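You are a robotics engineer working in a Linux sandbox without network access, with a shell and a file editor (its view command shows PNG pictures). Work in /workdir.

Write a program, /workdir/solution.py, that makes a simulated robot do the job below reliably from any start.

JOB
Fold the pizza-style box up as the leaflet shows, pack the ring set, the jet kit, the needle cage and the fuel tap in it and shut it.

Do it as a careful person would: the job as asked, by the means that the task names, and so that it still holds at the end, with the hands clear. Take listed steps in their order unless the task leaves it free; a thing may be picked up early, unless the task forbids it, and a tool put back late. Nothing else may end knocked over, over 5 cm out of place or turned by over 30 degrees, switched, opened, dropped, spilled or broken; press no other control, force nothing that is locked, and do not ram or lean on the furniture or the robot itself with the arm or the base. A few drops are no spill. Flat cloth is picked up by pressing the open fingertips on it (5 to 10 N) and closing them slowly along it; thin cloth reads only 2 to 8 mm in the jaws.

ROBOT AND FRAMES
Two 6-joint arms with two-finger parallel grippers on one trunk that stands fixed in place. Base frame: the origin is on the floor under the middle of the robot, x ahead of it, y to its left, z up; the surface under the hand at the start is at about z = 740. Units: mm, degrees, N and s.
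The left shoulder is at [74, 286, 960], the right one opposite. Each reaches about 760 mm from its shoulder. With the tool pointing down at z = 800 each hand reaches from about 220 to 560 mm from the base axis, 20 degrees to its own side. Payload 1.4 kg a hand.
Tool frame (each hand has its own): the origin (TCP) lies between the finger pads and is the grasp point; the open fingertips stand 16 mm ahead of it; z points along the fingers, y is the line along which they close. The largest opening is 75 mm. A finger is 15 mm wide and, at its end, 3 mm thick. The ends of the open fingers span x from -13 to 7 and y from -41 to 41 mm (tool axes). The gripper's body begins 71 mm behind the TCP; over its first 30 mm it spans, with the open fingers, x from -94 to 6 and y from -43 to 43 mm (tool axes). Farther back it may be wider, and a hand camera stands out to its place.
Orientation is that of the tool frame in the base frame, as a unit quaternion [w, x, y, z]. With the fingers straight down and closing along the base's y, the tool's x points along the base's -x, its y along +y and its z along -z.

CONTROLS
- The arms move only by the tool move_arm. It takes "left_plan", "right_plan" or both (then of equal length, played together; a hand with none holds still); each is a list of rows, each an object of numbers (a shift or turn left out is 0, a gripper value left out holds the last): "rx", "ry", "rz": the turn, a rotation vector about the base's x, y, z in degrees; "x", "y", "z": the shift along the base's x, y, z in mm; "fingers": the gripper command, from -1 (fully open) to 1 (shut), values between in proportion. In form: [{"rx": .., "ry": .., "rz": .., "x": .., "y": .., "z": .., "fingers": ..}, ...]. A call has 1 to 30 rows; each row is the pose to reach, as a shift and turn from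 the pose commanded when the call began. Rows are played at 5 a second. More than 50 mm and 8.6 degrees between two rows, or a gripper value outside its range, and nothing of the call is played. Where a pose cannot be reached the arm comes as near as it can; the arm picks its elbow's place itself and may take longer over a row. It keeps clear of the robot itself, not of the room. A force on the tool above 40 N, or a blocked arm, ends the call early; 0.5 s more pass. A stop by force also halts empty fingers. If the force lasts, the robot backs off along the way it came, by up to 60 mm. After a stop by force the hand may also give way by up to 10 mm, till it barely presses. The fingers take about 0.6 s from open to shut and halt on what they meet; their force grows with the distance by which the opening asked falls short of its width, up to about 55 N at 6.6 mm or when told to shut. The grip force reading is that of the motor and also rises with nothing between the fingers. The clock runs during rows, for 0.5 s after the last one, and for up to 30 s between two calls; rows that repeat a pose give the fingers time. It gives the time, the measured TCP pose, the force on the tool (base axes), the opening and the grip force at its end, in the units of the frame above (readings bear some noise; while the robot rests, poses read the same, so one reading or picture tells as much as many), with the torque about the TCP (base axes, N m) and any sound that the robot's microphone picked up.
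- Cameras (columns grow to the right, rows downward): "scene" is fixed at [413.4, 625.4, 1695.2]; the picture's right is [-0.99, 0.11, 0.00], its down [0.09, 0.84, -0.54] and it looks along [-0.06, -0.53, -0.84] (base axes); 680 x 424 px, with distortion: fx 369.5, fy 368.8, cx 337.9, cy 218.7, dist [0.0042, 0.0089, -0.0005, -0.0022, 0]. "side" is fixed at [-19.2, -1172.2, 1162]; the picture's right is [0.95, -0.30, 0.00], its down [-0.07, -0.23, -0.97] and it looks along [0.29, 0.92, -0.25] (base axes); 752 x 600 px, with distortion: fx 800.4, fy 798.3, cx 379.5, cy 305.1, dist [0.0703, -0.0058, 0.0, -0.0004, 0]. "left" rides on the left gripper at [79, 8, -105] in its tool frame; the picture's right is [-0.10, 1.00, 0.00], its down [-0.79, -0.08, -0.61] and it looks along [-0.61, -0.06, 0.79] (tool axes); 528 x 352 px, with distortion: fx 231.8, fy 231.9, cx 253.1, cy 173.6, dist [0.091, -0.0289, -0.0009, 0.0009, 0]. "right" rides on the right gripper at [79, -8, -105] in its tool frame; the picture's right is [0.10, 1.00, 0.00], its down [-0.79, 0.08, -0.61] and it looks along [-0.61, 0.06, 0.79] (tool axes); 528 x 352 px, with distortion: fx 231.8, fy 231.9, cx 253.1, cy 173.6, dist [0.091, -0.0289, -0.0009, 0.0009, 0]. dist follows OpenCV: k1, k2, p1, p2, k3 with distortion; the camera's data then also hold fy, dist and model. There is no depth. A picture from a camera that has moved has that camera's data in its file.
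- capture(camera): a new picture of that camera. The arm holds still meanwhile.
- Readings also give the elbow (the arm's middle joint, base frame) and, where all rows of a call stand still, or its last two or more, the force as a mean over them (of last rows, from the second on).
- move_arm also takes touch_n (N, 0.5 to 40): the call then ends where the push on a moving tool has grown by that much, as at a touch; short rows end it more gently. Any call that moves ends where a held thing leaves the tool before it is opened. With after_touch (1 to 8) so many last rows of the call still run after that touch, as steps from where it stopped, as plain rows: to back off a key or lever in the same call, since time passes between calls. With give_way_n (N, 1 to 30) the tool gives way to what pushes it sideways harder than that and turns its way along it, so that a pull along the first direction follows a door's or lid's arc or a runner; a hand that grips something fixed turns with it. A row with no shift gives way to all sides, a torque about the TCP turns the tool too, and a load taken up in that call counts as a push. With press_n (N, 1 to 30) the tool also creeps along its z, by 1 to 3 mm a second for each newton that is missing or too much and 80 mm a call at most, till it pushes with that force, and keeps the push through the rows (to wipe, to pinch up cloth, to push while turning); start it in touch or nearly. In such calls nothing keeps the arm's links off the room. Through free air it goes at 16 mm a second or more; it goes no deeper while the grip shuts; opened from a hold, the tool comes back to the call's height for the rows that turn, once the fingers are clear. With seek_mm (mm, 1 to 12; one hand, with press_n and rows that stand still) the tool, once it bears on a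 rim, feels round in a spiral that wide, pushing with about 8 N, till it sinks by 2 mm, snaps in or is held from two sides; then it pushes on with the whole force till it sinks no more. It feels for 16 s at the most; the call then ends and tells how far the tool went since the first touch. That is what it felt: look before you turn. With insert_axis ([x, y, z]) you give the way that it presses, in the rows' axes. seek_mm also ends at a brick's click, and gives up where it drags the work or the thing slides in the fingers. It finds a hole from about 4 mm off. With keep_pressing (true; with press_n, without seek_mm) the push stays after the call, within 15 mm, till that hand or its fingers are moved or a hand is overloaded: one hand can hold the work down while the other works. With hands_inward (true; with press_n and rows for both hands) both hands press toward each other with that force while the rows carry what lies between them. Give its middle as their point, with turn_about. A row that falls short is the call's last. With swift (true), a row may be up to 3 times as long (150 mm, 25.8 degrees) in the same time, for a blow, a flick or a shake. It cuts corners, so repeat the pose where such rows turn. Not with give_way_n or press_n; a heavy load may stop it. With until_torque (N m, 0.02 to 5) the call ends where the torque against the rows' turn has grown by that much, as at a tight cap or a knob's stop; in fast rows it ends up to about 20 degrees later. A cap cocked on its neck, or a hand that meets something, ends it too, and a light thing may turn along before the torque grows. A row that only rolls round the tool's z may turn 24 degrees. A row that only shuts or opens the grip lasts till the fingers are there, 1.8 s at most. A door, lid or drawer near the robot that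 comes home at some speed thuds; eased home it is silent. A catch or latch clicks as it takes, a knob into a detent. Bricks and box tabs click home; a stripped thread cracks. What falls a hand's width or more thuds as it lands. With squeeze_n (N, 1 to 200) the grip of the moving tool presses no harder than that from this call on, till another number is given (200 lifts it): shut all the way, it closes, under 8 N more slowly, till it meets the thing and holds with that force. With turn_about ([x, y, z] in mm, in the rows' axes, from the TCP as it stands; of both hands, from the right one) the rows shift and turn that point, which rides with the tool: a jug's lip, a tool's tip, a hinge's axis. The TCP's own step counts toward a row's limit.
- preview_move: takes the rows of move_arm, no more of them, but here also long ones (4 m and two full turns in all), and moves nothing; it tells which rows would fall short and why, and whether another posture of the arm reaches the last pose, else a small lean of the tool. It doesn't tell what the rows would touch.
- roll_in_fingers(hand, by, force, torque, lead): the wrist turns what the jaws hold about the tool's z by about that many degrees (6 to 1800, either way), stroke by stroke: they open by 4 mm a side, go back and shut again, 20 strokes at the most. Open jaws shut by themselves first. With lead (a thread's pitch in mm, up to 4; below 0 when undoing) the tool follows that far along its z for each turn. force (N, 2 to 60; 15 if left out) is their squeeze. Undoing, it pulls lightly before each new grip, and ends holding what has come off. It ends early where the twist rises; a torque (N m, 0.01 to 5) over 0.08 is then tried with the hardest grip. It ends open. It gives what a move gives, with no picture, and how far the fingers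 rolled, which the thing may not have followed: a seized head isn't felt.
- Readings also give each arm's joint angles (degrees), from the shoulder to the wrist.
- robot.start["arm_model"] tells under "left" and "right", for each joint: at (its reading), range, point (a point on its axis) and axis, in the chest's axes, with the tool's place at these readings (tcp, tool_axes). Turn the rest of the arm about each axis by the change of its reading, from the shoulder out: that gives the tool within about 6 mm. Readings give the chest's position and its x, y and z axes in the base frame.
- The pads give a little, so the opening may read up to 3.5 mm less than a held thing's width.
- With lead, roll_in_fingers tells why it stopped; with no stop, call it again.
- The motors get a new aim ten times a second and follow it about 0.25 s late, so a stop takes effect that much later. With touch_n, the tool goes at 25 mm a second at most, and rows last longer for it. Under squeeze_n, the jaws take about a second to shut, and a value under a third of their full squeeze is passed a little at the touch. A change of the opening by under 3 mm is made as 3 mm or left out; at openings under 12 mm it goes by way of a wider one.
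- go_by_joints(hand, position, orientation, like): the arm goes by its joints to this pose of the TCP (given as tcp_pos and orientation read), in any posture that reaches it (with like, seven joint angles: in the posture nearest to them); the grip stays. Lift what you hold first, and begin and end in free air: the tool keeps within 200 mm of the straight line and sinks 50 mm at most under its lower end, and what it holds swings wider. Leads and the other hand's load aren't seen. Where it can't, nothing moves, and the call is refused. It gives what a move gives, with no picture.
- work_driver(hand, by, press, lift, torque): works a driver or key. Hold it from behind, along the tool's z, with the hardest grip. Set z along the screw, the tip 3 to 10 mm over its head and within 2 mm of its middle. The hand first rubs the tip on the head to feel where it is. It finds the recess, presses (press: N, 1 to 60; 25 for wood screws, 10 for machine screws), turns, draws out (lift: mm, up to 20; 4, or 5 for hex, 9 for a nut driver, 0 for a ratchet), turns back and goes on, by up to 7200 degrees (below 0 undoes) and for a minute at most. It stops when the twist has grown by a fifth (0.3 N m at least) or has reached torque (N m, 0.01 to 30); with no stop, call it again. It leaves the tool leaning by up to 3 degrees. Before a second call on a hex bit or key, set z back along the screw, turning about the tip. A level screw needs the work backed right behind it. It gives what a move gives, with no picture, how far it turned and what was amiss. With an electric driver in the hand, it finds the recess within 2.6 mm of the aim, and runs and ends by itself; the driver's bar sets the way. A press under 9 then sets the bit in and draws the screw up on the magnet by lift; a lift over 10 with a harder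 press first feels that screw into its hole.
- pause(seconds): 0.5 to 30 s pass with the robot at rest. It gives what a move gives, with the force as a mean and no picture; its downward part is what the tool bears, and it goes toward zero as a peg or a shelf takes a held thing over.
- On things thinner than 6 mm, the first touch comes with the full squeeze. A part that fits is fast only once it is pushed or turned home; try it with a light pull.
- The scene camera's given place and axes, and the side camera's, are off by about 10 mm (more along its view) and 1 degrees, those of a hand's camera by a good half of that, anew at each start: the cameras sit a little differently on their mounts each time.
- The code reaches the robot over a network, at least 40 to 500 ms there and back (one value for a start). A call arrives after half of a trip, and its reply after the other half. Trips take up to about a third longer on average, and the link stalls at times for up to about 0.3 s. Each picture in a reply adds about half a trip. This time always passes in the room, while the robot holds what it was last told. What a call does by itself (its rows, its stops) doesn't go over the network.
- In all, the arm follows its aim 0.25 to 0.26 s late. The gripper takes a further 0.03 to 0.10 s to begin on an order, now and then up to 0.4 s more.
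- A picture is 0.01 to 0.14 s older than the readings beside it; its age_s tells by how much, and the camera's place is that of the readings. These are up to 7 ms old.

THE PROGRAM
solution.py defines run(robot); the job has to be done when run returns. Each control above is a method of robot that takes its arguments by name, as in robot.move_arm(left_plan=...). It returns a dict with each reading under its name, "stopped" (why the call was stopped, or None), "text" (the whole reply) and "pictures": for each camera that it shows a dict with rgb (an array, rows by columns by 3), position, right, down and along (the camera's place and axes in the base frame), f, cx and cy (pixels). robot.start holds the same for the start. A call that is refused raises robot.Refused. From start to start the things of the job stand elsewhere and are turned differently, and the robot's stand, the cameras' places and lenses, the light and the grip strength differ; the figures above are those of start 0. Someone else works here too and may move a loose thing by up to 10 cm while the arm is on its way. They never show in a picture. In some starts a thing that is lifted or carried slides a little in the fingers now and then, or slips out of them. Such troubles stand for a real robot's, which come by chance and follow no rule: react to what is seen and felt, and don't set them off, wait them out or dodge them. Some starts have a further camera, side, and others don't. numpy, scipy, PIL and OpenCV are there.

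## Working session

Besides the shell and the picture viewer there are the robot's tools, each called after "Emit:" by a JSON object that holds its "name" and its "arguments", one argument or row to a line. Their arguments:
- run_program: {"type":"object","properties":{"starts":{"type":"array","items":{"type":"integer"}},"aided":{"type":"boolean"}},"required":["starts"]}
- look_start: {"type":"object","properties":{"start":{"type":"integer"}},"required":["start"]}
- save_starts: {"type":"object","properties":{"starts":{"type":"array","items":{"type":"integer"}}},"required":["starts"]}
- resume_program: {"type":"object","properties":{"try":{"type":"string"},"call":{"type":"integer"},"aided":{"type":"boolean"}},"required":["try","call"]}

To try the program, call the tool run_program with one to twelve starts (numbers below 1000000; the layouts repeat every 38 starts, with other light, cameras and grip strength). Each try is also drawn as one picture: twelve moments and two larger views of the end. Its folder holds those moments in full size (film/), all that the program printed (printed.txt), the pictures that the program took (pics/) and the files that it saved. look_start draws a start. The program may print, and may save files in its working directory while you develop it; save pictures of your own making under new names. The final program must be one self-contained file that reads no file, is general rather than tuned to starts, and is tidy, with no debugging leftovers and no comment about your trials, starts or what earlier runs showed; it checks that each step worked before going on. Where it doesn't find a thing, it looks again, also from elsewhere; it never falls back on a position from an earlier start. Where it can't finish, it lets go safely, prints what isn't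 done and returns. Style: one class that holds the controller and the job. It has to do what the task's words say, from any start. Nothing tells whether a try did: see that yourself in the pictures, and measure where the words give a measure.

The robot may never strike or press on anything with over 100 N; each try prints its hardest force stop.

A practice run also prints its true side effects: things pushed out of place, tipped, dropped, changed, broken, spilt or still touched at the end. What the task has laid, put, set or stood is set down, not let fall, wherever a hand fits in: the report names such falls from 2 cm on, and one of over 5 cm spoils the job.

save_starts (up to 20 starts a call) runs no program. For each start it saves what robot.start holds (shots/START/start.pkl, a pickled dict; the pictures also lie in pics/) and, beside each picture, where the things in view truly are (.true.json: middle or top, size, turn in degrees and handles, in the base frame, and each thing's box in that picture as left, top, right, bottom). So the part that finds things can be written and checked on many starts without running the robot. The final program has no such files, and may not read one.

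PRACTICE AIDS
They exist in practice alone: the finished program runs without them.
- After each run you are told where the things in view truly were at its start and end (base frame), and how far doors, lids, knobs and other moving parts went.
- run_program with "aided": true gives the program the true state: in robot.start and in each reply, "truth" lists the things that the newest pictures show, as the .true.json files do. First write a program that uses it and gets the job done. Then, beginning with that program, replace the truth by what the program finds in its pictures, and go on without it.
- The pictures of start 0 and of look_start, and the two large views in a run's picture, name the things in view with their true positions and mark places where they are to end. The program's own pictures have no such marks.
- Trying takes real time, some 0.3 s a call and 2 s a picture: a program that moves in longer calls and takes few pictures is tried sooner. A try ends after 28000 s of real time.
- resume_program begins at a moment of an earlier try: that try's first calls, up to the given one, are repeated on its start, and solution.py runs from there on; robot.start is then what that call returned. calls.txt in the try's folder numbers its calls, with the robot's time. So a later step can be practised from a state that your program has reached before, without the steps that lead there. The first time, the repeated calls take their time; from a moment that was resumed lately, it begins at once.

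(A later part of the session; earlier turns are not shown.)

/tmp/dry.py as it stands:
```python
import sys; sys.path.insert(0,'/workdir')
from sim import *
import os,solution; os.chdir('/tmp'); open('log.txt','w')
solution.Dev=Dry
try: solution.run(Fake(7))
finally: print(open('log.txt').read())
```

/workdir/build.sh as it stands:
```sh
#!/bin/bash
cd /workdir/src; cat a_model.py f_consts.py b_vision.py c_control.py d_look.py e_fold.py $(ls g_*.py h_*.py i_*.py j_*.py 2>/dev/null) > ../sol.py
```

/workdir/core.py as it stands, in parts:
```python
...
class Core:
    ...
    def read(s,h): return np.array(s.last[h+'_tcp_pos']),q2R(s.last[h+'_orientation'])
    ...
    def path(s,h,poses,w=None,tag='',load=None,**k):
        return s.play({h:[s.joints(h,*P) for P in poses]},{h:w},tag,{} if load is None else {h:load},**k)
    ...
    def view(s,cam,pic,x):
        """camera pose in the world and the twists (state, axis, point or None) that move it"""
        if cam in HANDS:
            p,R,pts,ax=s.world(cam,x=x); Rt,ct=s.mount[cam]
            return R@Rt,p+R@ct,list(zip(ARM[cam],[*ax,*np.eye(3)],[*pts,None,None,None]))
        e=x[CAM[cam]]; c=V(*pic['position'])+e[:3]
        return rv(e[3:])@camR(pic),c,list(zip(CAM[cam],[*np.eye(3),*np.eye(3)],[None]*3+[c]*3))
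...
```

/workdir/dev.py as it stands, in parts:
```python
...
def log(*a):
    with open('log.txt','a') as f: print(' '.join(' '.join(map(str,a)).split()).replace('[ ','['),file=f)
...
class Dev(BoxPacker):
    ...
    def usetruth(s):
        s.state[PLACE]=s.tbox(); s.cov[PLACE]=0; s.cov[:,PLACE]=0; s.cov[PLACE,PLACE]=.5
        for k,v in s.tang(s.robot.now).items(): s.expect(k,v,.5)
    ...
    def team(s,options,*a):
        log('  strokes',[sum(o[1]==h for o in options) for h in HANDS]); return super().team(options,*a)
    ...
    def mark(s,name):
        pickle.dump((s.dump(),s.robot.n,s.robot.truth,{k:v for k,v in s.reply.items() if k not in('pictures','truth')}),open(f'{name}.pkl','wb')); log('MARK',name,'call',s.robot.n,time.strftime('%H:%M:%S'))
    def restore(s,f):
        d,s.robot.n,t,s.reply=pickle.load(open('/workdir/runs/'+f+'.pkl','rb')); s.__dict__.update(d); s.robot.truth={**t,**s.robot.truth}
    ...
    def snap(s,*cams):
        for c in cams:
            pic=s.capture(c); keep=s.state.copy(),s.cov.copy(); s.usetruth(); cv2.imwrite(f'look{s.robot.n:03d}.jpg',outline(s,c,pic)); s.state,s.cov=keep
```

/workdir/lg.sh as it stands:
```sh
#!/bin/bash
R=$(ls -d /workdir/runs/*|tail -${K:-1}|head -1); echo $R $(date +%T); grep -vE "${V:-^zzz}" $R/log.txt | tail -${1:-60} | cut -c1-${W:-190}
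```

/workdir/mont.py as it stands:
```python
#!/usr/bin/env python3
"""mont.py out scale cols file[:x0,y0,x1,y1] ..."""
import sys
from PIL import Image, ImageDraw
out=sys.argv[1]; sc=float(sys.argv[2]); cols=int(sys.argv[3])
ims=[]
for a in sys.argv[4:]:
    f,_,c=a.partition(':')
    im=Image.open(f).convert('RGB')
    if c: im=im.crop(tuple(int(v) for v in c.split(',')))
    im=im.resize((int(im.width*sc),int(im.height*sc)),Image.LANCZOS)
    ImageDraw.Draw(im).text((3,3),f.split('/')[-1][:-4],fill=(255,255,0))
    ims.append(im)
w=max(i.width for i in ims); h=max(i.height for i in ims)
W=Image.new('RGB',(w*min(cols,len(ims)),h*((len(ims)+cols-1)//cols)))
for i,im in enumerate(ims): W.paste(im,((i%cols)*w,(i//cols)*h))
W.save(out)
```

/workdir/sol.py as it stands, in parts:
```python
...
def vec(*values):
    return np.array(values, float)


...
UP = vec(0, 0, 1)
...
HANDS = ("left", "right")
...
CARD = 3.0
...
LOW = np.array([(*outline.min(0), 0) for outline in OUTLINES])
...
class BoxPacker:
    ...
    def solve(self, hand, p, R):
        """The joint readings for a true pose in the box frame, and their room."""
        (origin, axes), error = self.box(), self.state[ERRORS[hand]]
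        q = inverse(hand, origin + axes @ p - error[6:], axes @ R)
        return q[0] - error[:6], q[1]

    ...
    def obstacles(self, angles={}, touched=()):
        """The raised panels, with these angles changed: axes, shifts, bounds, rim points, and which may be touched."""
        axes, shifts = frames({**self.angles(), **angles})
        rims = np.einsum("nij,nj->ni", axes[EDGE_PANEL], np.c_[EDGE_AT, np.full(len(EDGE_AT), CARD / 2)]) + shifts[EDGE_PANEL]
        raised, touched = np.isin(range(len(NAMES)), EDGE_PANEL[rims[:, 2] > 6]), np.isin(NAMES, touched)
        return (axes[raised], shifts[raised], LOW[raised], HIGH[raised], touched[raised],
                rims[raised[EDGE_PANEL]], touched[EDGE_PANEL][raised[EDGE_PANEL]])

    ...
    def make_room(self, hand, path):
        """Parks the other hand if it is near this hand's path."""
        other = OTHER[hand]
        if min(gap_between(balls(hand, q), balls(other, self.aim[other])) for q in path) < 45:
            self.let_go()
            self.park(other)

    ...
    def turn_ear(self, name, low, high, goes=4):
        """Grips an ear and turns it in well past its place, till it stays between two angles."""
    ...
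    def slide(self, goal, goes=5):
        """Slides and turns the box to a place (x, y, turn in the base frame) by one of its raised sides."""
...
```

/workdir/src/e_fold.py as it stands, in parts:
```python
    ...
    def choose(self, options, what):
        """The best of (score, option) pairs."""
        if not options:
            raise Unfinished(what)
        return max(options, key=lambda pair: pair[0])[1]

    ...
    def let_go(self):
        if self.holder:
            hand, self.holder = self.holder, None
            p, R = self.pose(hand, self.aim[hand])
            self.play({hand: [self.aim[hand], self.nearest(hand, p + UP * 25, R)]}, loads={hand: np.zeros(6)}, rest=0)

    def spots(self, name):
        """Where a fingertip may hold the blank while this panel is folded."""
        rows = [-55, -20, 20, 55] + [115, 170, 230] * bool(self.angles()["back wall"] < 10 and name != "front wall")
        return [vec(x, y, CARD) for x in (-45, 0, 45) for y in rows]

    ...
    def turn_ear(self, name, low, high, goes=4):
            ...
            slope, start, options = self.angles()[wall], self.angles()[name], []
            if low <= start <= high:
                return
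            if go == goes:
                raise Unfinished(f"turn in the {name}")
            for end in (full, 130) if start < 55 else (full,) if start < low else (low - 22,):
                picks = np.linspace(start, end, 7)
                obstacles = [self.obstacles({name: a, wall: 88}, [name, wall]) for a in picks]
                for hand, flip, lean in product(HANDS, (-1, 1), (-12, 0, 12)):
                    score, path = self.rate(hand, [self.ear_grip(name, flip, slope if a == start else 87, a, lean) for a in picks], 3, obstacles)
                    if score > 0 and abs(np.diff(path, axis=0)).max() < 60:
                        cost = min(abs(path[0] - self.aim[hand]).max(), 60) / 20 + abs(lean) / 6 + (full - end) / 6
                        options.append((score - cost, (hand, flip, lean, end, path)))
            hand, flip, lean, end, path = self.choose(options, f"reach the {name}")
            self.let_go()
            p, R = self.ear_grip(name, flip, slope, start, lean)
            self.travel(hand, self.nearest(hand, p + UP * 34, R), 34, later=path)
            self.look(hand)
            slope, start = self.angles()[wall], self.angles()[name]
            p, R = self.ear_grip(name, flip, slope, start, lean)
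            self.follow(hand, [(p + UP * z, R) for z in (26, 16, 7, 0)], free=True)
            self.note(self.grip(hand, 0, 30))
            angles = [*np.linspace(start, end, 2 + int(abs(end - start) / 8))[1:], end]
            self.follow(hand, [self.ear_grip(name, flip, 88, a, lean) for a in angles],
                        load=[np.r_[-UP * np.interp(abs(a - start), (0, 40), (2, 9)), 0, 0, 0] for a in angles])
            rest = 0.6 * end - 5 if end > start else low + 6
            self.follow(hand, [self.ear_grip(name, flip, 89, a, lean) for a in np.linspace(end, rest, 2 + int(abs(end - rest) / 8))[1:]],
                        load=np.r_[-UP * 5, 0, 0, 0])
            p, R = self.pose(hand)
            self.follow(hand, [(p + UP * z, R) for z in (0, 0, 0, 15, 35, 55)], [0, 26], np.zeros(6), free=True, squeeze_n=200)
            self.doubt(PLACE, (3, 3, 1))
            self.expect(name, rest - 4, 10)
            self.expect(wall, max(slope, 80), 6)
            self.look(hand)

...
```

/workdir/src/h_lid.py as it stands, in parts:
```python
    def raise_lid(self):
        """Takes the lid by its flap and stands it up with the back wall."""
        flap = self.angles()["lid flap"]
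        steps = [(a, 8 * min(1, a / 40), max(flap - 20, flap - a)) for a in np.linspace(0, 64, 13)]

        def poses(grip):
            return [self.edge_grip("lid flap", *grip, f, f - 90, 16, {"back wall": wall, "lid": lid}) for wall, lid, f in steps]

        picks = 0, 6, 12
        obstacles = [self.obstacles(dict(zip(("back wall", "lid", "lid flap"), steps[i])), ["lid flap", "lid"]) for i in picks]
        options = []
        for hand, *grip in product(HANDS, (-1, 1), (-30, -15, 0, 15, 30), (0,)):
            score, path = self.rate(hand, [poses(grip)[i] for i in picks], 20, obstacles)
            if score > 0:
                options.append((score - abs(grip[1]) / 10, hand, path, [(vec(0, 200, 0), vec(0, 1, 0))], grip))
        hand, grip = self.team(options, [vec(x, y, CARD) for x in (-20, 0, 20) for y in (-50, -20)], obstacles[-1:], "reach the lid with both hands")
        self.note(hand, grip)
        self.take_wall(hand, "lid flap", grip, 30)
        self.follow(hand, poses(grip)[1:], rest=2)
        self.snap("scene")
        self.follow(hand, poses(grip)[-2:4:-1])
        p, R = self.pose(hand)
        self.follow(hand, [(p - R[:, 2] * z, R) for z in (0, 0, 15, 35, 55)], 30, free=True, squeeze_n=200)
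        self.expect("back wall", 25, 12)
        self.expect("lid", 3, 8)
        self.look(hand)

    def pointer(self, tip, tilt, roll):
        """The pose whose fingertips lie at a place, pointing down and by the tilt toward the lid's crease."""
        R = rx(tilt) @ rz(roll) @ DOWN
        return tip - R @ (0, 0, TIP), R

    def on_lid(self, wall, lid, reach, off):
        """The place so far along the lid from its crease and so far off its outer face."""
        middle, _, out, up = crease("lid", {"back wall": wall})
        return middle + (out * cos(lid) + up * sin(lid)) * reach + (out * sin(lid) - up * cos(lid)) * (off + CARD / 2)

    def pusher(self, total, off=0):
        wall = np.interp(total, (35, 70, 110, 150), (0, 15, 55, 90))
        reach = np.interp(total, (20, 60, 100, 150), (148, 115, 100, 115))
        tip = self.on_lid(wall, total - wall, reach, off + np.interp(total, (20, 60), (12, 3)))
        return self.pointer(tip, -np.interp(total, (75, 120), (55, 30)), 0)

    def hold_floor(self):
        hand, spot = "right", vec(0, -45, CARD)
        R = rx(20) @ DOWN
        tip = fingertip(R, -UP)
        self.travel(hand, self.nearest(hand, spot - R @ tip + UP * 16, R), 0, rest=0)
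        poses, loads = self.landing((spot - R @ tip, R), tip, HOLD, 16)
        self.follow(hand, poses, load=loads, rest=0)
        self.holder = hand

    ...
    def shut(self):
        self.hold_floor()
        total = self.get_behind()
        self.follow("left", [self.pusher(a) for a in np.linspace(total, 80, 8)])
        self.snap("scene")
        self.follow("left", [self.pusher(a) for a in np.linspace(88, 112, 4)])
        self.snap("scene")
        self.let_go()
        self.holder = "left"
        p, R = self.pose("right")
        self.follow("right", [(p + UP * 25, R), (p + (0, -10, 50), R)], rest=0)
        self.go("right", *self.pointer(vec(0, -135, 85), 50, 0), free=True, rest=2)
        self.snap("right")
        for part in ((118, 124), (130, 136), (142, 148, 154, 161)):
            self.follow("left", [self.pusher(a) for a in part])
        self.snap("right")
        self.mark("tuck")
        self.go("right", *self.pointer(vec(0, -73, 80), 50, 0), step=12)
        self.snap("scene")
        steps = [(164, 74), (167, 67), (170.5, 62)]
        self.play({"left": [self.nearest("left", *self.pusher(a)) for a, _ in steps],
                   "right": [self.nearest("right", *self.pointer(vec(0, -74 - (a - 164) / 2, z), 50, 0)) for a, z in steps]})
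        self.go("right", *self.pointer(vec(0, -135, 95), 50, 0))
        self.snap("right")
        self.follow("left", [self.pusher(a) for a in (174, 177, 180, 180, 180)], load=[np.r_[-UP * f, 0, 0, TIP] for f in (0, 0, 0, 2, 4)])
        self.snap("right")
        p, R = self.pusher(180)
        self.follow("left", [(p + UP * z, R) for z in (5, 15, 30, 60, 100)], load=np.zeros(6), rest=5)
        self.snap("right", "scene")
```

Emit:
{"name": "resume_program", "arguments": {
  "try": "055_start7",
  "call": 319,
  "aided": true
}}

```text
start 7: the program ran to its end; ended at 833 s after 26 calls; force stops 0; side effects: none; picture: runs/056_start7/film.png
truly, at the start (base frame, mm): pizza-style box middle [380.0, 66.0, 741.0], turned 10.0 degrees; ring set middle [274.0, -379.0, 749.0], turned 7.0 degrees; pizza-style box inside top [379.0, 67.0, 743.0], turned 10.0 degrees; jet kit middle [302.0, -273.0, 750.0], turned 102.0 degrees; needle cage middle [389.0, -245.0, 750.0], turned -100.0 degrees; fuel tap middle [463.0, -367.0, 750.0], turned -101.0 degrees; pizza-style box left side middle [270.0, 47.0, 741.0], turned to 0.0 degrees (shut 90.0, open 0.0); pizza-style box left front ear middle [289.0, -69.0, 741.0], turned to -0.0 degrees (shut 90.0, open 0.0); pizza-style box front wall middle [399.0, -49.0, 741.0], turned to -0.0 degrees (shut 90.0, open 0.0); pizza-style box wall top middle [403.0, -77.0, 741.0], turned to -0.0 degrees (shut 90.0, open 0.0); pizza-style box inner wall middle [408.0, -104.0, 741.0], turned to 0.0 degrees (shut 90.0, open 0.0); pizza-style box left back ear middle [251.0, 161.0, 741.0], turned to 0.0 degrees (shut 90.0, open 0.0); pizza-style box back wall middle [360.0, 180.0, 741.0], turned to -0.0 degrees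 (shut 90.0, open 0.0); pizza-style box right side middle [489.0, 84.0, 741.0], turned to 0.0 degrees (shut 90.0, open 0.0); pizza-style box right front ear middle [508.0, -32.0, 741.0], turned to -0.0 degrees (shut 90.0, open 0.0); pizza-style box right back ear middle [470.0, 198.0, 741.0], turned to 0.0 degrees (shut 90.0, open 0.0)
truly, at the end (base frame, mm): pizza-style box middle [501.0, -241.0, 741.0], turned 16.0 degrees; ring set middle [274.0, -379.0, 749.0], turned 7.0 degrees; pizza-style box inside top [500.0, -240.0, 743.0], turned 16.0 degrees; jet kit middle [302.0, -273.0, 750.0], turned 102.0 degrees; needle cage middle [384.0, -264.0, 750.0], turned -126.0 degrees; fuel tap middle [469.0, -388.0, 750.0], turned -94.0 degrees; pizza-style box lid flap middle [428.0, 11.0, 875.0], turned to 74.2 degrees (shut 90.0, open 0.0); pizza-style box lid middle [444.0, -43.0, 800.0], turned to 38.9 degrees (shut 90.0, open 0.0); pizza-style box right lid wing middle [525.0, -30.0, 817.0], turned to 90.1 degrees (shut 90.0, open 0.0); pizza-style box back wall middle [469.0, -130.0, 742.0], turned to 2.0 degrees (shut 90.0, open 0.0); pizza-style box left lid wing middle [367.0, -76.0, 817.0], turned to 86.7 degrees (shut 90.0, open 0.0); pizza-style box right back ear middle [533.0, -139.0, 766.0], turned to 88.0 degrees (shut 90.0, open 0.0); pizza-style box left back ear middle [420.0, -172.0, 765.0], turned to 88.1 degrees (shut 90.0, open 0.0); pizza-style box right side middle [584.0, -218.0, 766.0], turned to 89.9 degrees (shut 90.0, open 0.0); pizza-style box left side middle [418.0, -265.0, 766.0], turned to 91.4 degrees (shut 90.0, open 0.0); pizza-style box wall top middle [525.0, -327.0, 791.0], turned to 89.7 degrees (shut 90.0, open 0.0)
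truly, parts that move: pizza-style box left side turns from 90 (shut) to 0 (open) degrees: 0 at the start, 0 to 91.5 on the way, 91.4 at the end; pizza-style box left front ear turns from 90 (shut) to 0 (open) degrees: -0 at the start, -0 to -0 on the way, -0 at the end; pizza-style box front wall turns from 90 (shut) to 0 (open) degrees: -0 at the start, -0 to 89.4 on the way, 89.4 at the end; pizza-style box wall top turns from 90 (shut) to 0 (open) degrees: -0 at the start, -0 to 89.8 on the way, 89.7 at the end; pizza-style box inner wall turns from 90 (shut) to 0 (open) degrees: 0 at the start, 0 to 89.5 on the way, 89.5 at the end; pizza-style box left back ear turns from 90 (shut) to 0 (open) degrees: 0 at the start, 0 to 164.7 on the way, 88.1 at the end; pizza-style box back wall turns from 90 (shut) to 0 (open) degrees: -0 at the start, -0.1 to 4.5 on the way, 2 at the end; pizza-style box right side turns from 90 (shut) to 0 (open) degrees: 0 at the start, 0 to 90 on the way, 89.9 at the end
```

```bash
cd /workdir && W=200 ./lg.sh 70; ls runs/056_start7/*.jpg | tail -9 | xargs python3 mont.py v/m.png 0.4 3
```

```text
/workdir/runs/056_start7 11:09:51
start 11:07:30
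320 795s travel r:[-5 -48 33] e[-5.6 0.4 -1.6] a[0 1 0] F[1 0 2] w0/42 D11 | 417 25 18
321 798s hold_floor r:[-2 -51 11] e[-2.4 -2.2 -7.7] a[0 0 1] F[5 1 16] w0/42 D68 | 417 25 18
322 802s travel l:[-1 338 58] e[-1.4 1.1 -1.7] a[0 0 0] F[0 0 3] w0/44 D4 | 417 25 18 LID=26
323 804s get_behind l:[-2 291 54] e[-1.7 -0.8 -0.6] a[0 0 -1] F[4 3 -3] w0/44 D7 | 417 25 18
324 806s shut l:[1 174 136] e[0.9 1.8 -1.5] a[0 0 0] F[0 2 -5] w0/44 D14 | 417 25 18 LID=70
326 809s shut l:[-1 111 148] e[-1.1 17.7 -5.9] a[3 1 1] F[-8 11 1] w0/44 D20 | 417 25 18 LID=90
328 811s let_go r:[5 -48 43] e[4 -0.1 -0.8] a[0 -1 0] F[0 0 -3] w0/42 D17 | 463 -115 18 BW=4 LID=50
329 812s shut r:[9 -55 97] e[4.3 3.9 3.2] a[0 -1 0] F[-1 1 -1] w0/42 D15 | 463 -115 18
330 814s shut r:[0 -151 95] e[0.5 -3.4 -0.9] a[0 0 0] F[-12 4 2] w0/43 D5 | 463 -116 18
332 816s shut l:[0 62 151] e[-0.1 -0.2 -0.9] a[0 0 0] F[-7 5 -2] w0/44 D3 | 470 -135 18 LID=56
333 818s shut l:[-2 35 142] e[-1.7 1.2 -1.8] a[0 0 0] F[-7 6 1] w0/44 D10 | 478 -160 18
334 820s shut l:[-1 -5 104] e[-1.2 2.7 -2 ] a[0 1 0] F[-6 7 0] w0/44 D11 | 496 -215 17 LID=48
MARK tuck call 335 11:08:30
336 822s shut r:[0 -82 89] e[-0.2 3.7 -1.6] a[0 0 0] F[10 -3 -2] w0/42 D13 | 497 -216 17
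338 824s shut l:[0 -12 89] e[-0.1 1.3 1 ] a[0 0 0] F[1 1 3] w0/44 D13 r:[1 -87 72] e[0.8 2.9 -0.9] a[0 0 0] F[1 0 3] w0/42 D16 | 500 -236 16 BW=1 LID=44
339 826s shut r:[2 -145 107] e[1.6 2.5 1.9] a[0 0 0] F[-11 4 1] w0/42 D12 | 500 -237 16
341 829s shut l:[-8 -6 53] e[-7.5 8.9 -16.1] a[2 2 0] F[1 1 4] w0/44 D15 | 500 -241 16 LID=39 FL=74
343 832s shut l:[3 -15 175] e[2.8 -0.1 6.1] a[-1 0 0] F[-1 1 -2] w0/44 D11 | 501 -241 16
```

View /workdir/v/m.png

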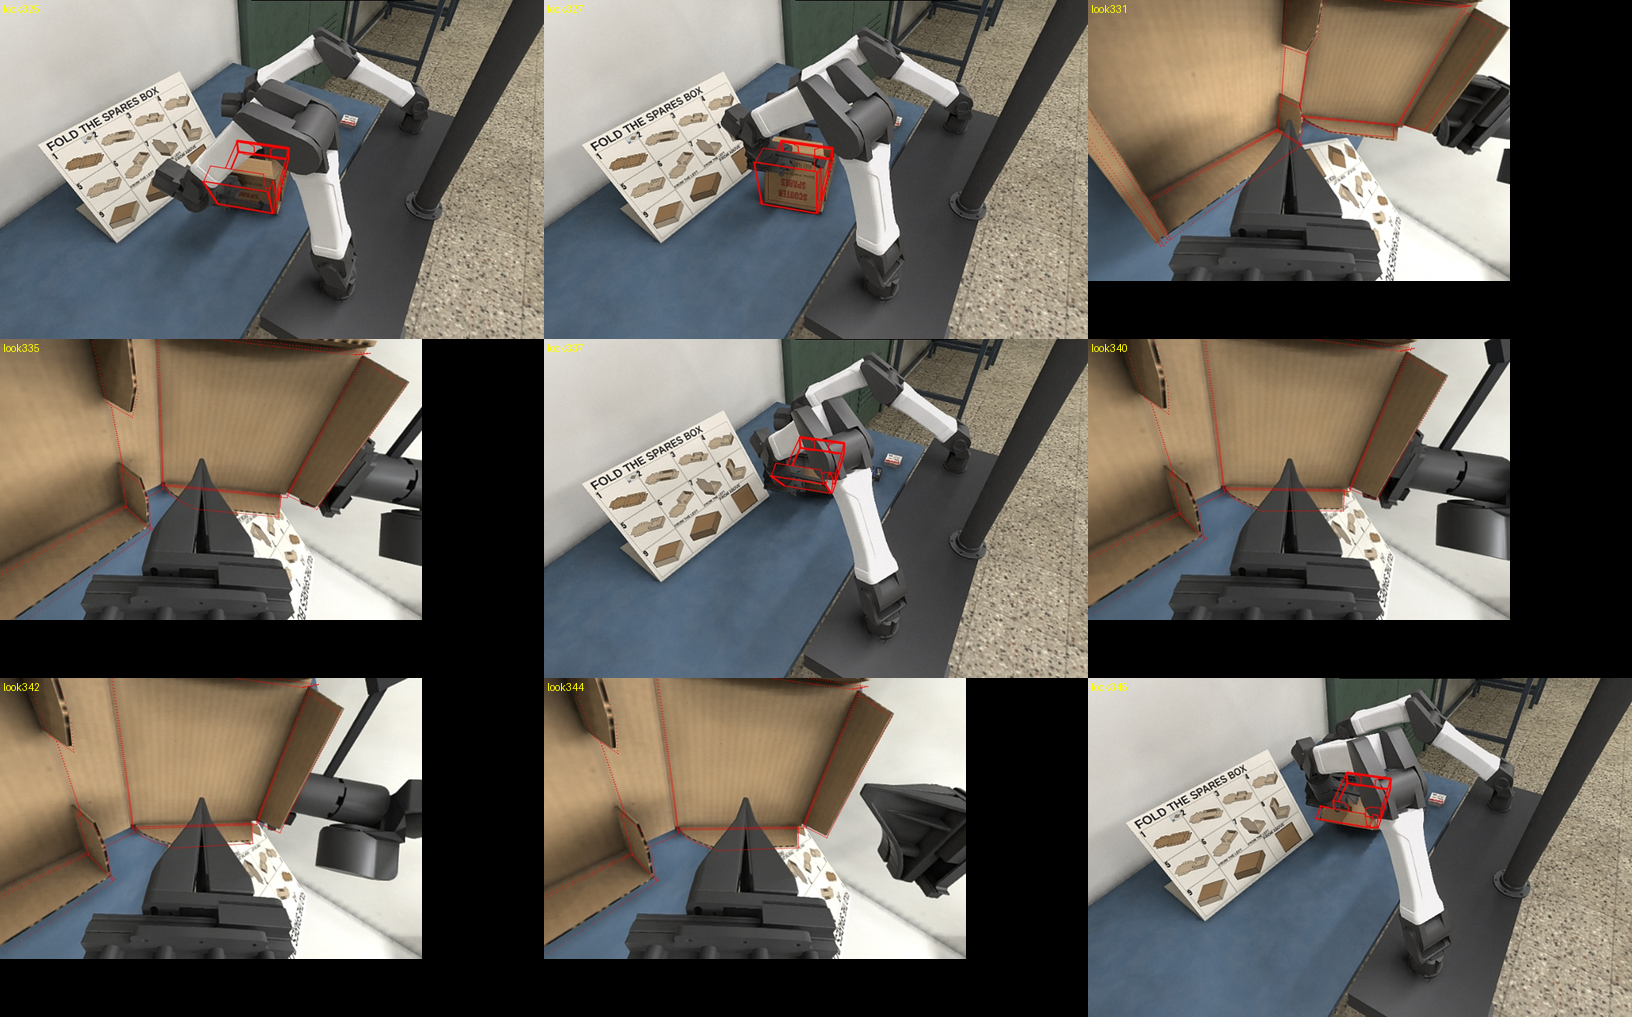

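```bash
cd /workdir
python3 - <<'E'
p='src/h_lid.py'; s=open(p).read()
a=s.index('    def pusher('); b=s.index('    def hold_floor(')
s=s[:a]+'''    def pusher(self, total, off=0):
        wall = np.interp(total, (0, 40, 115), (0, 40, 90))
        reach = np.interp(total, (20, 45, 75, 130, 160), (148, 120, 65, 65, 115))
        tip = self.on_lid(wall, total - wall, reach, off + np.interp(total, (20, 50), (12, 3)))
        return self.pointer(tip, -np.interp(total, (25, 45, 80, 130), (58, 65, 65, 30)), 0)

'''+s[b:]
s=s.replace('''        self.hold_floor()
        total''','''        self.holder or self.hold_floor()
        total''')
s=s.replace('''np.linspace(88, 112, 4)])
        self.snap("scene")''','''np.linspace(88, 126, 6)])
        self.snap("scene", "right")''')
s=s.replace("((118, 124), (130, 136), (142, 148, 154, 161))","((130, 136), (142, 148, 154, 161))")
s=s.replace('''        hand, grip = self.team(options, [vec(x, y, CARD) for x in (-20, 0, 20) for y in (-50, -20)], obstacles[-1:], "reach the lid with both hands")
''','''        _, hand, _, _, grip = max(options, key=lambda o: o[0])
        self.make_room("right", [self.solve("right", *self.pointer(vec(0, -45, 50), 20, 0))[0]])
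        self.hold_floor()
''')
s=s.replace("(0, 0, 0, 2, 4)","(0, 0, 0, 0, 0)")
open(p,'w').write(s)
E
./build.sh
cat > solution.py <<'E'
import sys; sys.path.insert(0,'/workdir')
from dev import *
def run(robot):
    s=Dev(robot); s.restore('054_start7/wings'); s.aid and s.usetruth()
    for n in ('left back ear','right back ear'):
        try: s.turn_ear(n,86,100,2)
        except Unfinished as e: log('FAIL',e)
    s.slide(vec(395,30,5))
    s.mark('ears')
    s.raise_lid()
    s.mark('raised')
    s.shut()
E
python3 /tmp/dry.py | cut -c1-150 | tail -32
```

```text
18 turn_ear left 4 [49. 99. 49.] [21. 50. 77. 54. 88. 10.] room 21 gap 451 clr 11
3
22 turn_ear left 13 [77. 51. 50.] [20. 49. 79. 53. 88. 103.] room 15 gap 358 clr -4
25 turn_ear left 9 [49. 85. 51.] [21. 50. 77. 54. 88. 33.] room 21 gap 358 clr -2
27 turn_ear left 6 [48. 84. 105.] [21. 46. 71. 64. 88. 33.] room 19 gap 423 clr -4
MARK ears
30 travel right 12 [-0. -47. 35.] [30. 50. 83. 37. 69. 24.] room 23 gap 46 clr 10
33 hold_floor right 10 [-0. -47. 19.] [30. 52. 83. 34. 69. 24.] room 24 gap 61 clr -2
left [1, -30, 0]
36 travel left 10 [-3. 320. 80.] [-17. 4. 143. 5. 75. -4.] room 23 gap 94 clr 16
38 take_wall left 4 [-3. 320. 45.] [-17. 11. 146. -6. 75. -4.] room 28 gap 275 clr 7
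42 raise_lid left 12 [-3. 139. 240.] [39. 27. 80. 82. 136. 39.] room 6 gap 108 clr 4
44 raise_lid left 7 [-3. 280. 155.] [-1. -8. 133. 26. 92. 5.] room 17 gap 140 clr 71
46 raise_lid left 5 [-31. 279. 202.] [0. -17. 129. 39. 93. 6.] room 42 gap 250 clr 71
MARK raised
50 travel left 12 [-0. 325. 85.] [-33. 50. 92. 73. 36. -43.] room 1 gap 276 clr 20
51 get_behind left 2 [-0. 280. 80.] [-27. 46. 100. 62. 33. -33.] room 20 gap 274 clr 1
54 shut left 8 [-1. 141. 116.] [-5. 33. 117. 24. 23. 7.] room 21 gap 141 clr -18
56 shut left 6 [-1. 65. 119.] [16. 27. 105. 33. 58. 27.] room 27 gap 68 clr 4
57 let_go right 2 [-0. -47. 44.] [30. 49. 82. 38. 69. 24.] room 24 gap 61 clr -2
58 shut right 2 [-1. -56. 93.] [29. 44. 80. 46. 69. 22.] room 23 gap 51 clr 34
61 shut right 6 [-1. -146. 95.] [8. 43. 92. 41. 37. 1.] room 25 gap 72 clr 21
62 shut left 2 [-1. 48. 119.] [19. 29. 102. 35. 61. 30.] room 34 gap 152 clr 53
64 shut left 4 [-1. -8. 106.] [26. 35. 95. 32. 63. 37.] room 31 gap 95 clr 55
MARK tuck
66 shut right 6 [-1. -84. 90.] [17. 43. 95. 29. 38. 14.] room 29 gap 34 clr 20
68 shut left 3 [-1. -14. 87.] [26. 38. 96. 29. 64. 38.] room 31 gap 28 clr 51
68 shut right 3 [-1. -89. 72.] [16. 45. 95. 27. 38. 13.] room 31 gap 29 clr 9
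69 shut right 3 [-1. -146. 105.] [8. 42. 91. 43. 37. 1.] room 29 gap 51 clr 16
71 shut left 5 [-1. -16. 68.] [27. 40. 97. 26. 64. 38.] room 31 gap 89 clr 40
74 shut left 5 [-1. -16. 168.] [27. 31. 87. 45. 64. 38.] room 26 gap 87 clr 43
```

Emit:
{"name": "resume_program", "arguments": {
  "try": "054_start7",
  "call": 281,
  "aided": true
}}

```text
start 7: the program ran to its end; ended at 836 s after 68 calls; force stops 2, the hardest at 40 N; side effects: none; picture: runs/057_start7/film.png
truly, at the start (base frame, mm): pizza-style box middle [380.0, 66.0, 741.0], turned 10.0 degrees; ring set middle [274.0, -379.0, 749.0], turned 7.0 degrees; pizza-style box inside top [379.0, 67.0, 743.0], turned 10.0 degrees; jet kit middle [302.0, -273.0, 750.0], turned 102.0 degrees; needle cage middle [389.0, -245.0, 750.0], turned -100.0 degrees; fuel tap middle [463.0, -367.0, 750.0], turned -101.0 degrees; pizza-style box left side middle [270.0, 47.0, 741.0], turned to 0.0 degrees (shut 90.0, open 0.0); pizza-style box left front ear middle [289.0, -69.0, 741.0], turned to -0.0 degrees (shut 90.0, open 0.0); pizza-style box front wall middle [399.0, -49.0, 741.0], turned to -0.0 degrees (shut 90.0, open 0.0); pizza-style box wall top middle [403.0, -77.0, 741.0], turned to -0.0 degrees (shut 90.0, open 0.0); pizza-style box inner wall middle [408.0, -104.0, 741.0], turned to 0.0 degrees (shut 90.0, open 0.0); pizza-style box left back ear middle [251.0, 161.0, 741.0], turned to 0.0 degrees (shut 90.0, open 0.0); pizza-style box back wall middle [360.0, 180.0, 741.0], turned to -0.0 degrees (shut 90.0, open 0.0); pizza-style box right side middle [489.0, 84.0, 741.0], turned to 0.0 degrees (shut 90.0, open 0.0); pizza-style box right front ear middle [508.0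, -32.0, 741.0], turned to -0.0 degrees (shut 90.0, open 0.0); pizza-style box right back ear middle [470.0, 198.0, 741.0], turned to 0.0 degrees (shut 90.0, open 0.0)
truly, at the end (base frame, mm): pizza-style box middle [413.0, -244.0, 742.0], turned 3.0 degrees; ring set middle [274.0, -379.0, 749.0], turned 7.0 degrees; pizza-style box inside top [413.0, -242.0, 743.0], turned 3.0 degrees; jet kit middle [302.0, -273.0, 750.0], turned 101.0 degrees; needle cage middle [400.0, -361.0, 750.0], turned -86.0 degrees; fuel tap middle [464.0, -372.0, 750.0], turned -99.0 degrees; pizza-style box lid flap middle [397.0, 44.0, 848.0], turned to 64.3 degrees (shut 90.0, open 0.0); pizza-style box lid middle [401.0, -29.0, 785.0], turned to 30.2 degrees (shut 90.0, open 0.0); pizza-style box right back ear middle [469.0, -141.0, 766.0], turned to 65.9 degrees (shut 90.0, open 0.0); pizza-style box back wall middle [407.0, -128.0, 742.0], turned to -0.1 degrees (shut 90.0, open 0.0); pizza-style box left back ear middle [350.0, -158.0, 766.0], turned to 87.8 degrees (shut 90.0, open 0.0); pizza-style box right lid wing middle [483.0, -31.0, 803.0], turned to 90.1 degrees (shut 90.0, open 0.0); pizza-style box left lid wing middle [318.0, -40.0, 803.0], turned to 86.9 degrees (shut 90.0, open 0.0); pizza-style box right side middle [500.0, -239.0, 766.0], turned to 89.2 degrees (shut 90.0, open 0.0); pizza-style box left side middle [327.0, -249.0, 766.0], turned to 90.9 degrees (shut 90.0, open 0.0); pizza-style box wall top middle [418.0, -332.0, 791.0], turned to 90.0 degrees (shut 90.0, open 0.0)
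truly, parts that move: pizza-style box left side turns from 90 (shut) to 0 (open) degrees: 0 at the start, 0 to 91.1 on the way, 90.9 at the end; pizza-style box left front ear turns from 90 (shut) to 0 (open) degrees: -0 at the start, -0 to 89.6 on the way, 89.6 at the end; pizza-style box front wall turns from 90 (shut) to 0 (open) degrees: -0 at the start, -0 to 89.4 on the way, 89.4 at the end; pizza-style box wall top turns from 90 (shut) to 0 (open) degrees: -0 at the start, -0 to 90.3 on the way, 90 at the end; pizza-style box inner wall turns from 90 (shut) to 0 (open) degrees: 0 at the start, 0 to 89.2 on the way, 89.2 at the end; pizza-style box left back ear turns from 90 (shut) to 0 (open) degrees: 0 at the start, 0 to 164.8 on the way, 87.8 at the end; pizza-style box back wall turns from 90 (shut) to 0 (open) degrees: -0 at the start, -0.2 to 6 on the way, -0.1 at the end; pizza-style box right side turns from 90 (shut) to 0 (open) degrees: 0 at the start, 0 to 91.6 on the way, 89.2 at the end
```

```bash
cd /workdir && W=200 ./lg.sh 48; ls runs/057_start7/*.jpg | tail -12 | xargs python3 mont.py v/m.png 0.36 4
```

```text
/workdir/runs/057_start7 11:17:18
295 739s turn_ear l:[51 87 48] e[1.8 1.5 -3 ] a[1 0 0] F[-5 3 5] w2/30 D19 | 422 23 18 RBE=83
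296 741s turn_ear l:[53 88 104] e[1.4 1 1.4] a[0 0 0] F[0 1 -3] w26/0 D14 | 422 23 18
297 look left 70/107 d [-1.5 -0.6 -0.4] boxerr [0.1 0.1 -0.1] | 422 23 18
choose reach the right back ear 2 6.4 left -1 12 165
298 744s travel l:[48 94 83] e[0.6 0.7 -0.3] a[0 0 0] F[-10 7 0] w34/0 D5 | 422 23 18
299 look left 52/98 d [1.2 0.7 -0.3] boxerr [-0.2 -0.2 -0.2] | 422 23 18
300 746s turn_ear l:[47 94 48] e[0 0.3 -1.2] a[0 0 0] F[-2 2 3] w34/0 D13 | 422 23 18
2.4
302 753s turn_ear l:[74 56 41] e[-3.9 4.8 -9.7] a[1 -1 -2] F[5 -2 8] w2/30 D35 | 517 20 63 RBE=116
303 756s turn_ear l:[50 88 44] e[0.5 2.6 -7.2] a[1 0 0] F[-8 6 5] w2/31 D17 | 517 20 63 t1 RBE=48
304 759s turn_ear l:[52 88 100] e[1.7 -0.2 1.6] a[-1 0 0] F[-1 1 -3] w26/0 D14 | 517 20 63 RBE=64
305 look left 53/95 d [-0.3 1. 0.4] boxerr [0.1 -0.1 -0.5] | 517 20 63
FAIL turn in the right back ear
choose move the box 35 38.2 left left side 1
306 762s travel l:[-90 49 89] e[-3.7 0.1 -2.6] a[0 0 0] F[-3 -14 -1] w34/0 D14 | 517 20 63
307 look left 46/64 d [0.2 1.9 -1.1] boxerr [0. -0. 0.4] | 517 20 63
308 765s take_wall l:[-86 45 59] e[-0.1 -3.9 2.3] a[-1 0 -1] F[1 6 2] w34/0 D9 | 517 20 63
310 772s slide l:[-53 211 55] e[-0.6 0.2 -1.2] a[0 0 0] F[1 -3 2] w2/30 D8 | 396 29 4
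312 775s slide l:[-84 45 112] e[2.3 0.2 2.2] a[0 0 0] F[-1 1 -4] w30/0 D10 | 396 29 4
313 look left 42/86 d [1.1 0.4 -0.2] boxerr [-0.1 -0. 0.2] | 396 29 4
MARK ears call 313 11:14:53
314 779s travel l:[-67 378 192] e[1.6 0.9 1.6] a[1 0 0] F[4 2 2] w30/0 D9 | 396 29 4
315 783s travel r:[-5 -49 34] e[-5.9 -0.9 -1.5] a[0 1 0] F[1 0 2] w0/42 D9 | 396 29 4
316 786s hold_floor r:[-1 -52 12] e[-1.2 -3.6 -6.9] a[-1 0 0] F[3 2 16] w0/42 D69 | 396 29 4
left [1, -30, 0]
317 788s travel l:[-1 322 82] e[1.5 0.7 1.4] a[0 0 0] F[0 1 3] w34/0 D10 | 396 29 4
318 look left 73/91 d [3.7 -4.3 1.2] boxerr [-0.1 0.2 0. ] | 396 29 4
319 791s take_wall l:[-3 322 46] e[0.1 0.6 0.7] a[0 0 0] F[-5 0 1] w34/0 D9 | 396 29 4
321 797s raise_lid l:[2 129 229] e[4.9 -10.3 -10.8] a[-3 -1 0] F[-3 8 -6] w2/30 D13 | 397 30 4 t3 RS=89 LID=71 FL=46
323 800s raise_lid l:[-5 279 153] e[-1.8 -2.3 -2.7] a[-1 1 1] F[2 -3 3] w2/30 D5 | 394 30 5 LID=30 FL=54
324 802s raise_lid l:[-29 279 201] e[2 0.8 0.1] a[0 0 0] F[0 1 -3] w30/0 D10 | 394 30 5 FL=62
325 look left 49/116 d [-0.6 -0.2 -2.4] boxerr [0. 0. 0.2] | 394 30 5
MARK raised call 325 11:15:35
326 806s travel l:[-3 349 6] e[-3.1 1.4 13.3] a[-1 2 0] F[-7 -3 9] w0/44 D22 | 394 30 5 LID=28
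327 808s get_behind l:[3 341 10] e[-0.4 0.8 -0.4] a[0 0 0] F[-5 -5 3] w0/0 D0 | 394 30 5 ['stopped in row 3 (left hand): the force on the tool passed its limit at 40 N (the readings are from after the
328 809s shut l:[-1 328 9] e[-0.3 0.8 -0.4] a[0 0 0] F[-4 -7 3] w0/0 D0 | 394 30 5 ['stopped in row 3 (left hand): the force on the tool passed its limit at 40 N (the readings are from after the stop)
330 813s shut l:[-3 70 117] e[-2.5 4.3 -2 ] a[-1 0 0] F[-7 3 -1] w0/0 D7 | 400 -94 3 RBE=66 BW=6 LID=62
333 815s let_go r:[2 -50 42] e[2.5 0.8 0.7] a[0 -1 0] F[-1 1 -3] w0/42 D15 | 401 -124 4 BW=4 LID=54
334 817s shut r:[8 -56 93] e[5.6 4.1 1.8] a[1 -2 0] F[-1 0 -2] w0/42 D14 | 401 -130 4 LID=52
335 819s shut r:[0 -150 92] e[0 -2.7 -3.7] a[-1 0 0] F[1 0 3] w0/42 D11 | 401 -140 3 LID=49
337 821s shut l:[-4 54 118] e[-3.6 5.5 -2.1] a[0 0 0] F[-7 3 -1] w0/0 D8 | 402 -159 4 BW=3
338 823s shut l:[-2 -1 103] e[-2 6.8 -3 ] a[0 0 1] F[-8 5 1] w0/0 D14 | 411 -217 4
MARK tuck call 339 11:16:17
340 825s shut r:[0 -83 94] e[0.5 2.7 3.9] a[1 0 0] F[0 -2 3] w0/42 D16 | 411 -221 4 LID=47
342 827s shut l:[0 -7 87] e[-0.1 6.4 -1.1] a[0 0 0] F[1 1 4] w0/0 D13 r:[1 -88 75] e[0.5 2.2 2.9] a[1 -1 0] F[1 0 4] w0/42 D13 | 413 -240 4 BW=0 LID=42
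343 829s shut r:[2 -147 108] e[2 1 2.1] a[0 -1 0] F[0 1 -3] w0/42 D12 | 413 -240 4
345 832s shut l:[-2 -7 66] e[-2.2 8 -3.3] a[0 0 1] F[-2 2 2] w0/0 D11 | 413 -244 4 LID=39
347 835s shut l:[2 -9 171] e[2.3 6 2.5] a[-1 -1 1] F[-1 1 -3] w0/0 D16 | 413 -244 3 LID=30 FL=64
```

View /workdir/v/m.png

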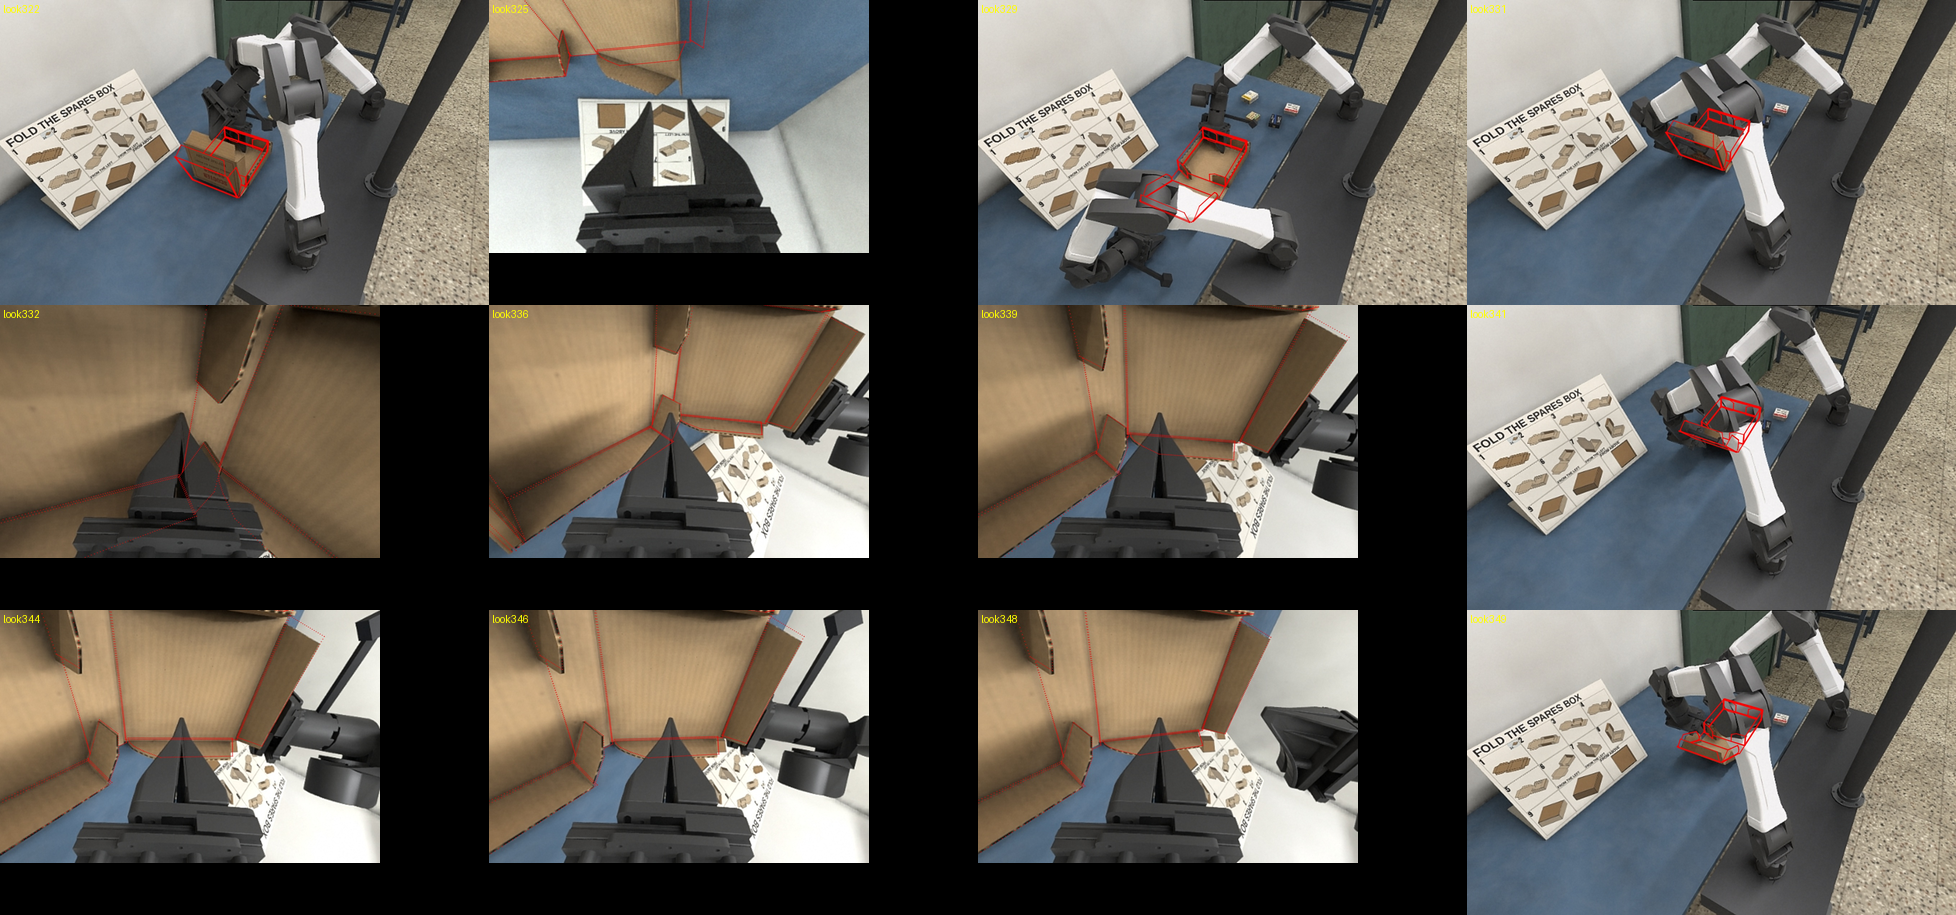

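```bash
cd /workdir
python3 - <<'E'
p='src/e_fold.py'; s=open(p).read()
s=s.replace('''                for hand, flip, lean in product(HANDS, (-1, 1), (-12, 0, 12)):''','''                for hand, flip, lean in product(["right" if "front" in name else "left"], (-1, 1), (-12, 0, 12)):''')
s=s.replace('''                        options.append((score - cost, (hand, flip, lean, end, path)))
            hand, flip, lean, end, path = self.choose(options, f"reach the {name}")
            self.let_go()
''','''                        options.append((score - cost, hand, path, [(vec(0, 0, 0), vec(0, 0, 0))], (flip, lean, end, path)))
            hand, (flip, lean, end, path) = self.team(options, self.spots("floor"), obstacles[-1:], f"reach the {name}")
''')
s=s.replace('''for a in angles],
                        load=[np.r_[-UP * np.interp(abs(a - start), (0, 40), (2, 9)), 0, 0, 0] for a in angles])''','''for a in angles])''')
s=s.replace('''int(abs(end - rest) / 8))[1:]],
                        load=np.r_[-UP * 5, 0, 0, 0])''','''int(abs(end - rest) / 8))[1:]])''')
open(p,'w').write(s)
p='src/h_lid.py'; s=open(p).read()
s=s.replace('''        self.make_room("right", [self.solve("right", *self.pointer(vec(0, -45, 50), 20, 0))[0]])
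''','''        self.let_go()
        self.make_room("right", [self.solve("right", *self.pointer(vec(0, -45, 50), 20, 0))[0]])
''')
s=s.replace('''        self.holder or self.hold_floor()
''','''        self.holder or self.hold_floor()
        self.snap("right")
''')
open(p,'w').write(s)
E
./build.sh
cat > solution.py <<'E'
import sys; sys.path.insert(0,'/workdir')
from dev import *
def run(robot):
    s=Dev(robot); s.restore('054_start7/wings'); s.aid and s.usetruth()
    for n in ('left back ear','right back ear'):
        s.turn_ear(n,86,100,3)
    s.mark('ears')
    s.raise_lid()
    s.mark('raised')
    s.shut()
E
python3 /tmp/dry.py | cut -c1-150 | head -32
```

```text
start 11:17:58
strokes [3, 0]
Traceback (most recent call last):
  File "/tmp/dry.py", line 5, in <module>
    try: solution.run(Fake(7))
         ~~~~~~~~~~~~^^^^^^^^^
  File "/workdir/solution.py", line 6, in run
    s.turn_ear(n,86,100,3)
    ~~~~~~~~~~^^^^^^^^^^^^
  File "/workdir/sol.py", line 827, in turn_ear
    hand, (flip, lean, end, path) = self.team(options, self.spots("floor"), obstacles[-1:], f"reach the {name}")
                                    ~~~~~~~~~^^^^^^^^^^^^^^^^^^^^^^^^^^^^^^^^^^^^^^^^^^^^^^^^^^^^^^^^^^^^^^^^^^^
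  File "/workdir/dev.py", line 57, in team
    log('  strokes',[sum(o[1]==h for o in options) for h in HANDS]); return super().team(options,*a)
                                                                            ~~~~~~~~~~~~^^^^^^^^^^^^
  File "/workdir/sol.py", line 767, in team
    hand, pose, plan, *_ = self.choose(pairs, what)
                           ~~~~~~~~~~~^^^^^^^^^^^^^
  File "/workdir/dev.py", line 55, in choose
    o=super().choose(options,what); log('  choose',what,len(options),round(max(x[0] for x in options),1),*[np.round(x[0]) if isinstance(x,tuple) and np.ndim(x[0])==1 else round(x) if isinstance(x,float) else x for x in o if isinstance(x,(str,float,int)) or isinstance(x,tuple) and np.ndim(x[0])==1]); return o
  File "/workdir/sol.py", line 720, in choose
    raise Unfinished(what)
sol.Unfinished: reach the left back ear
```

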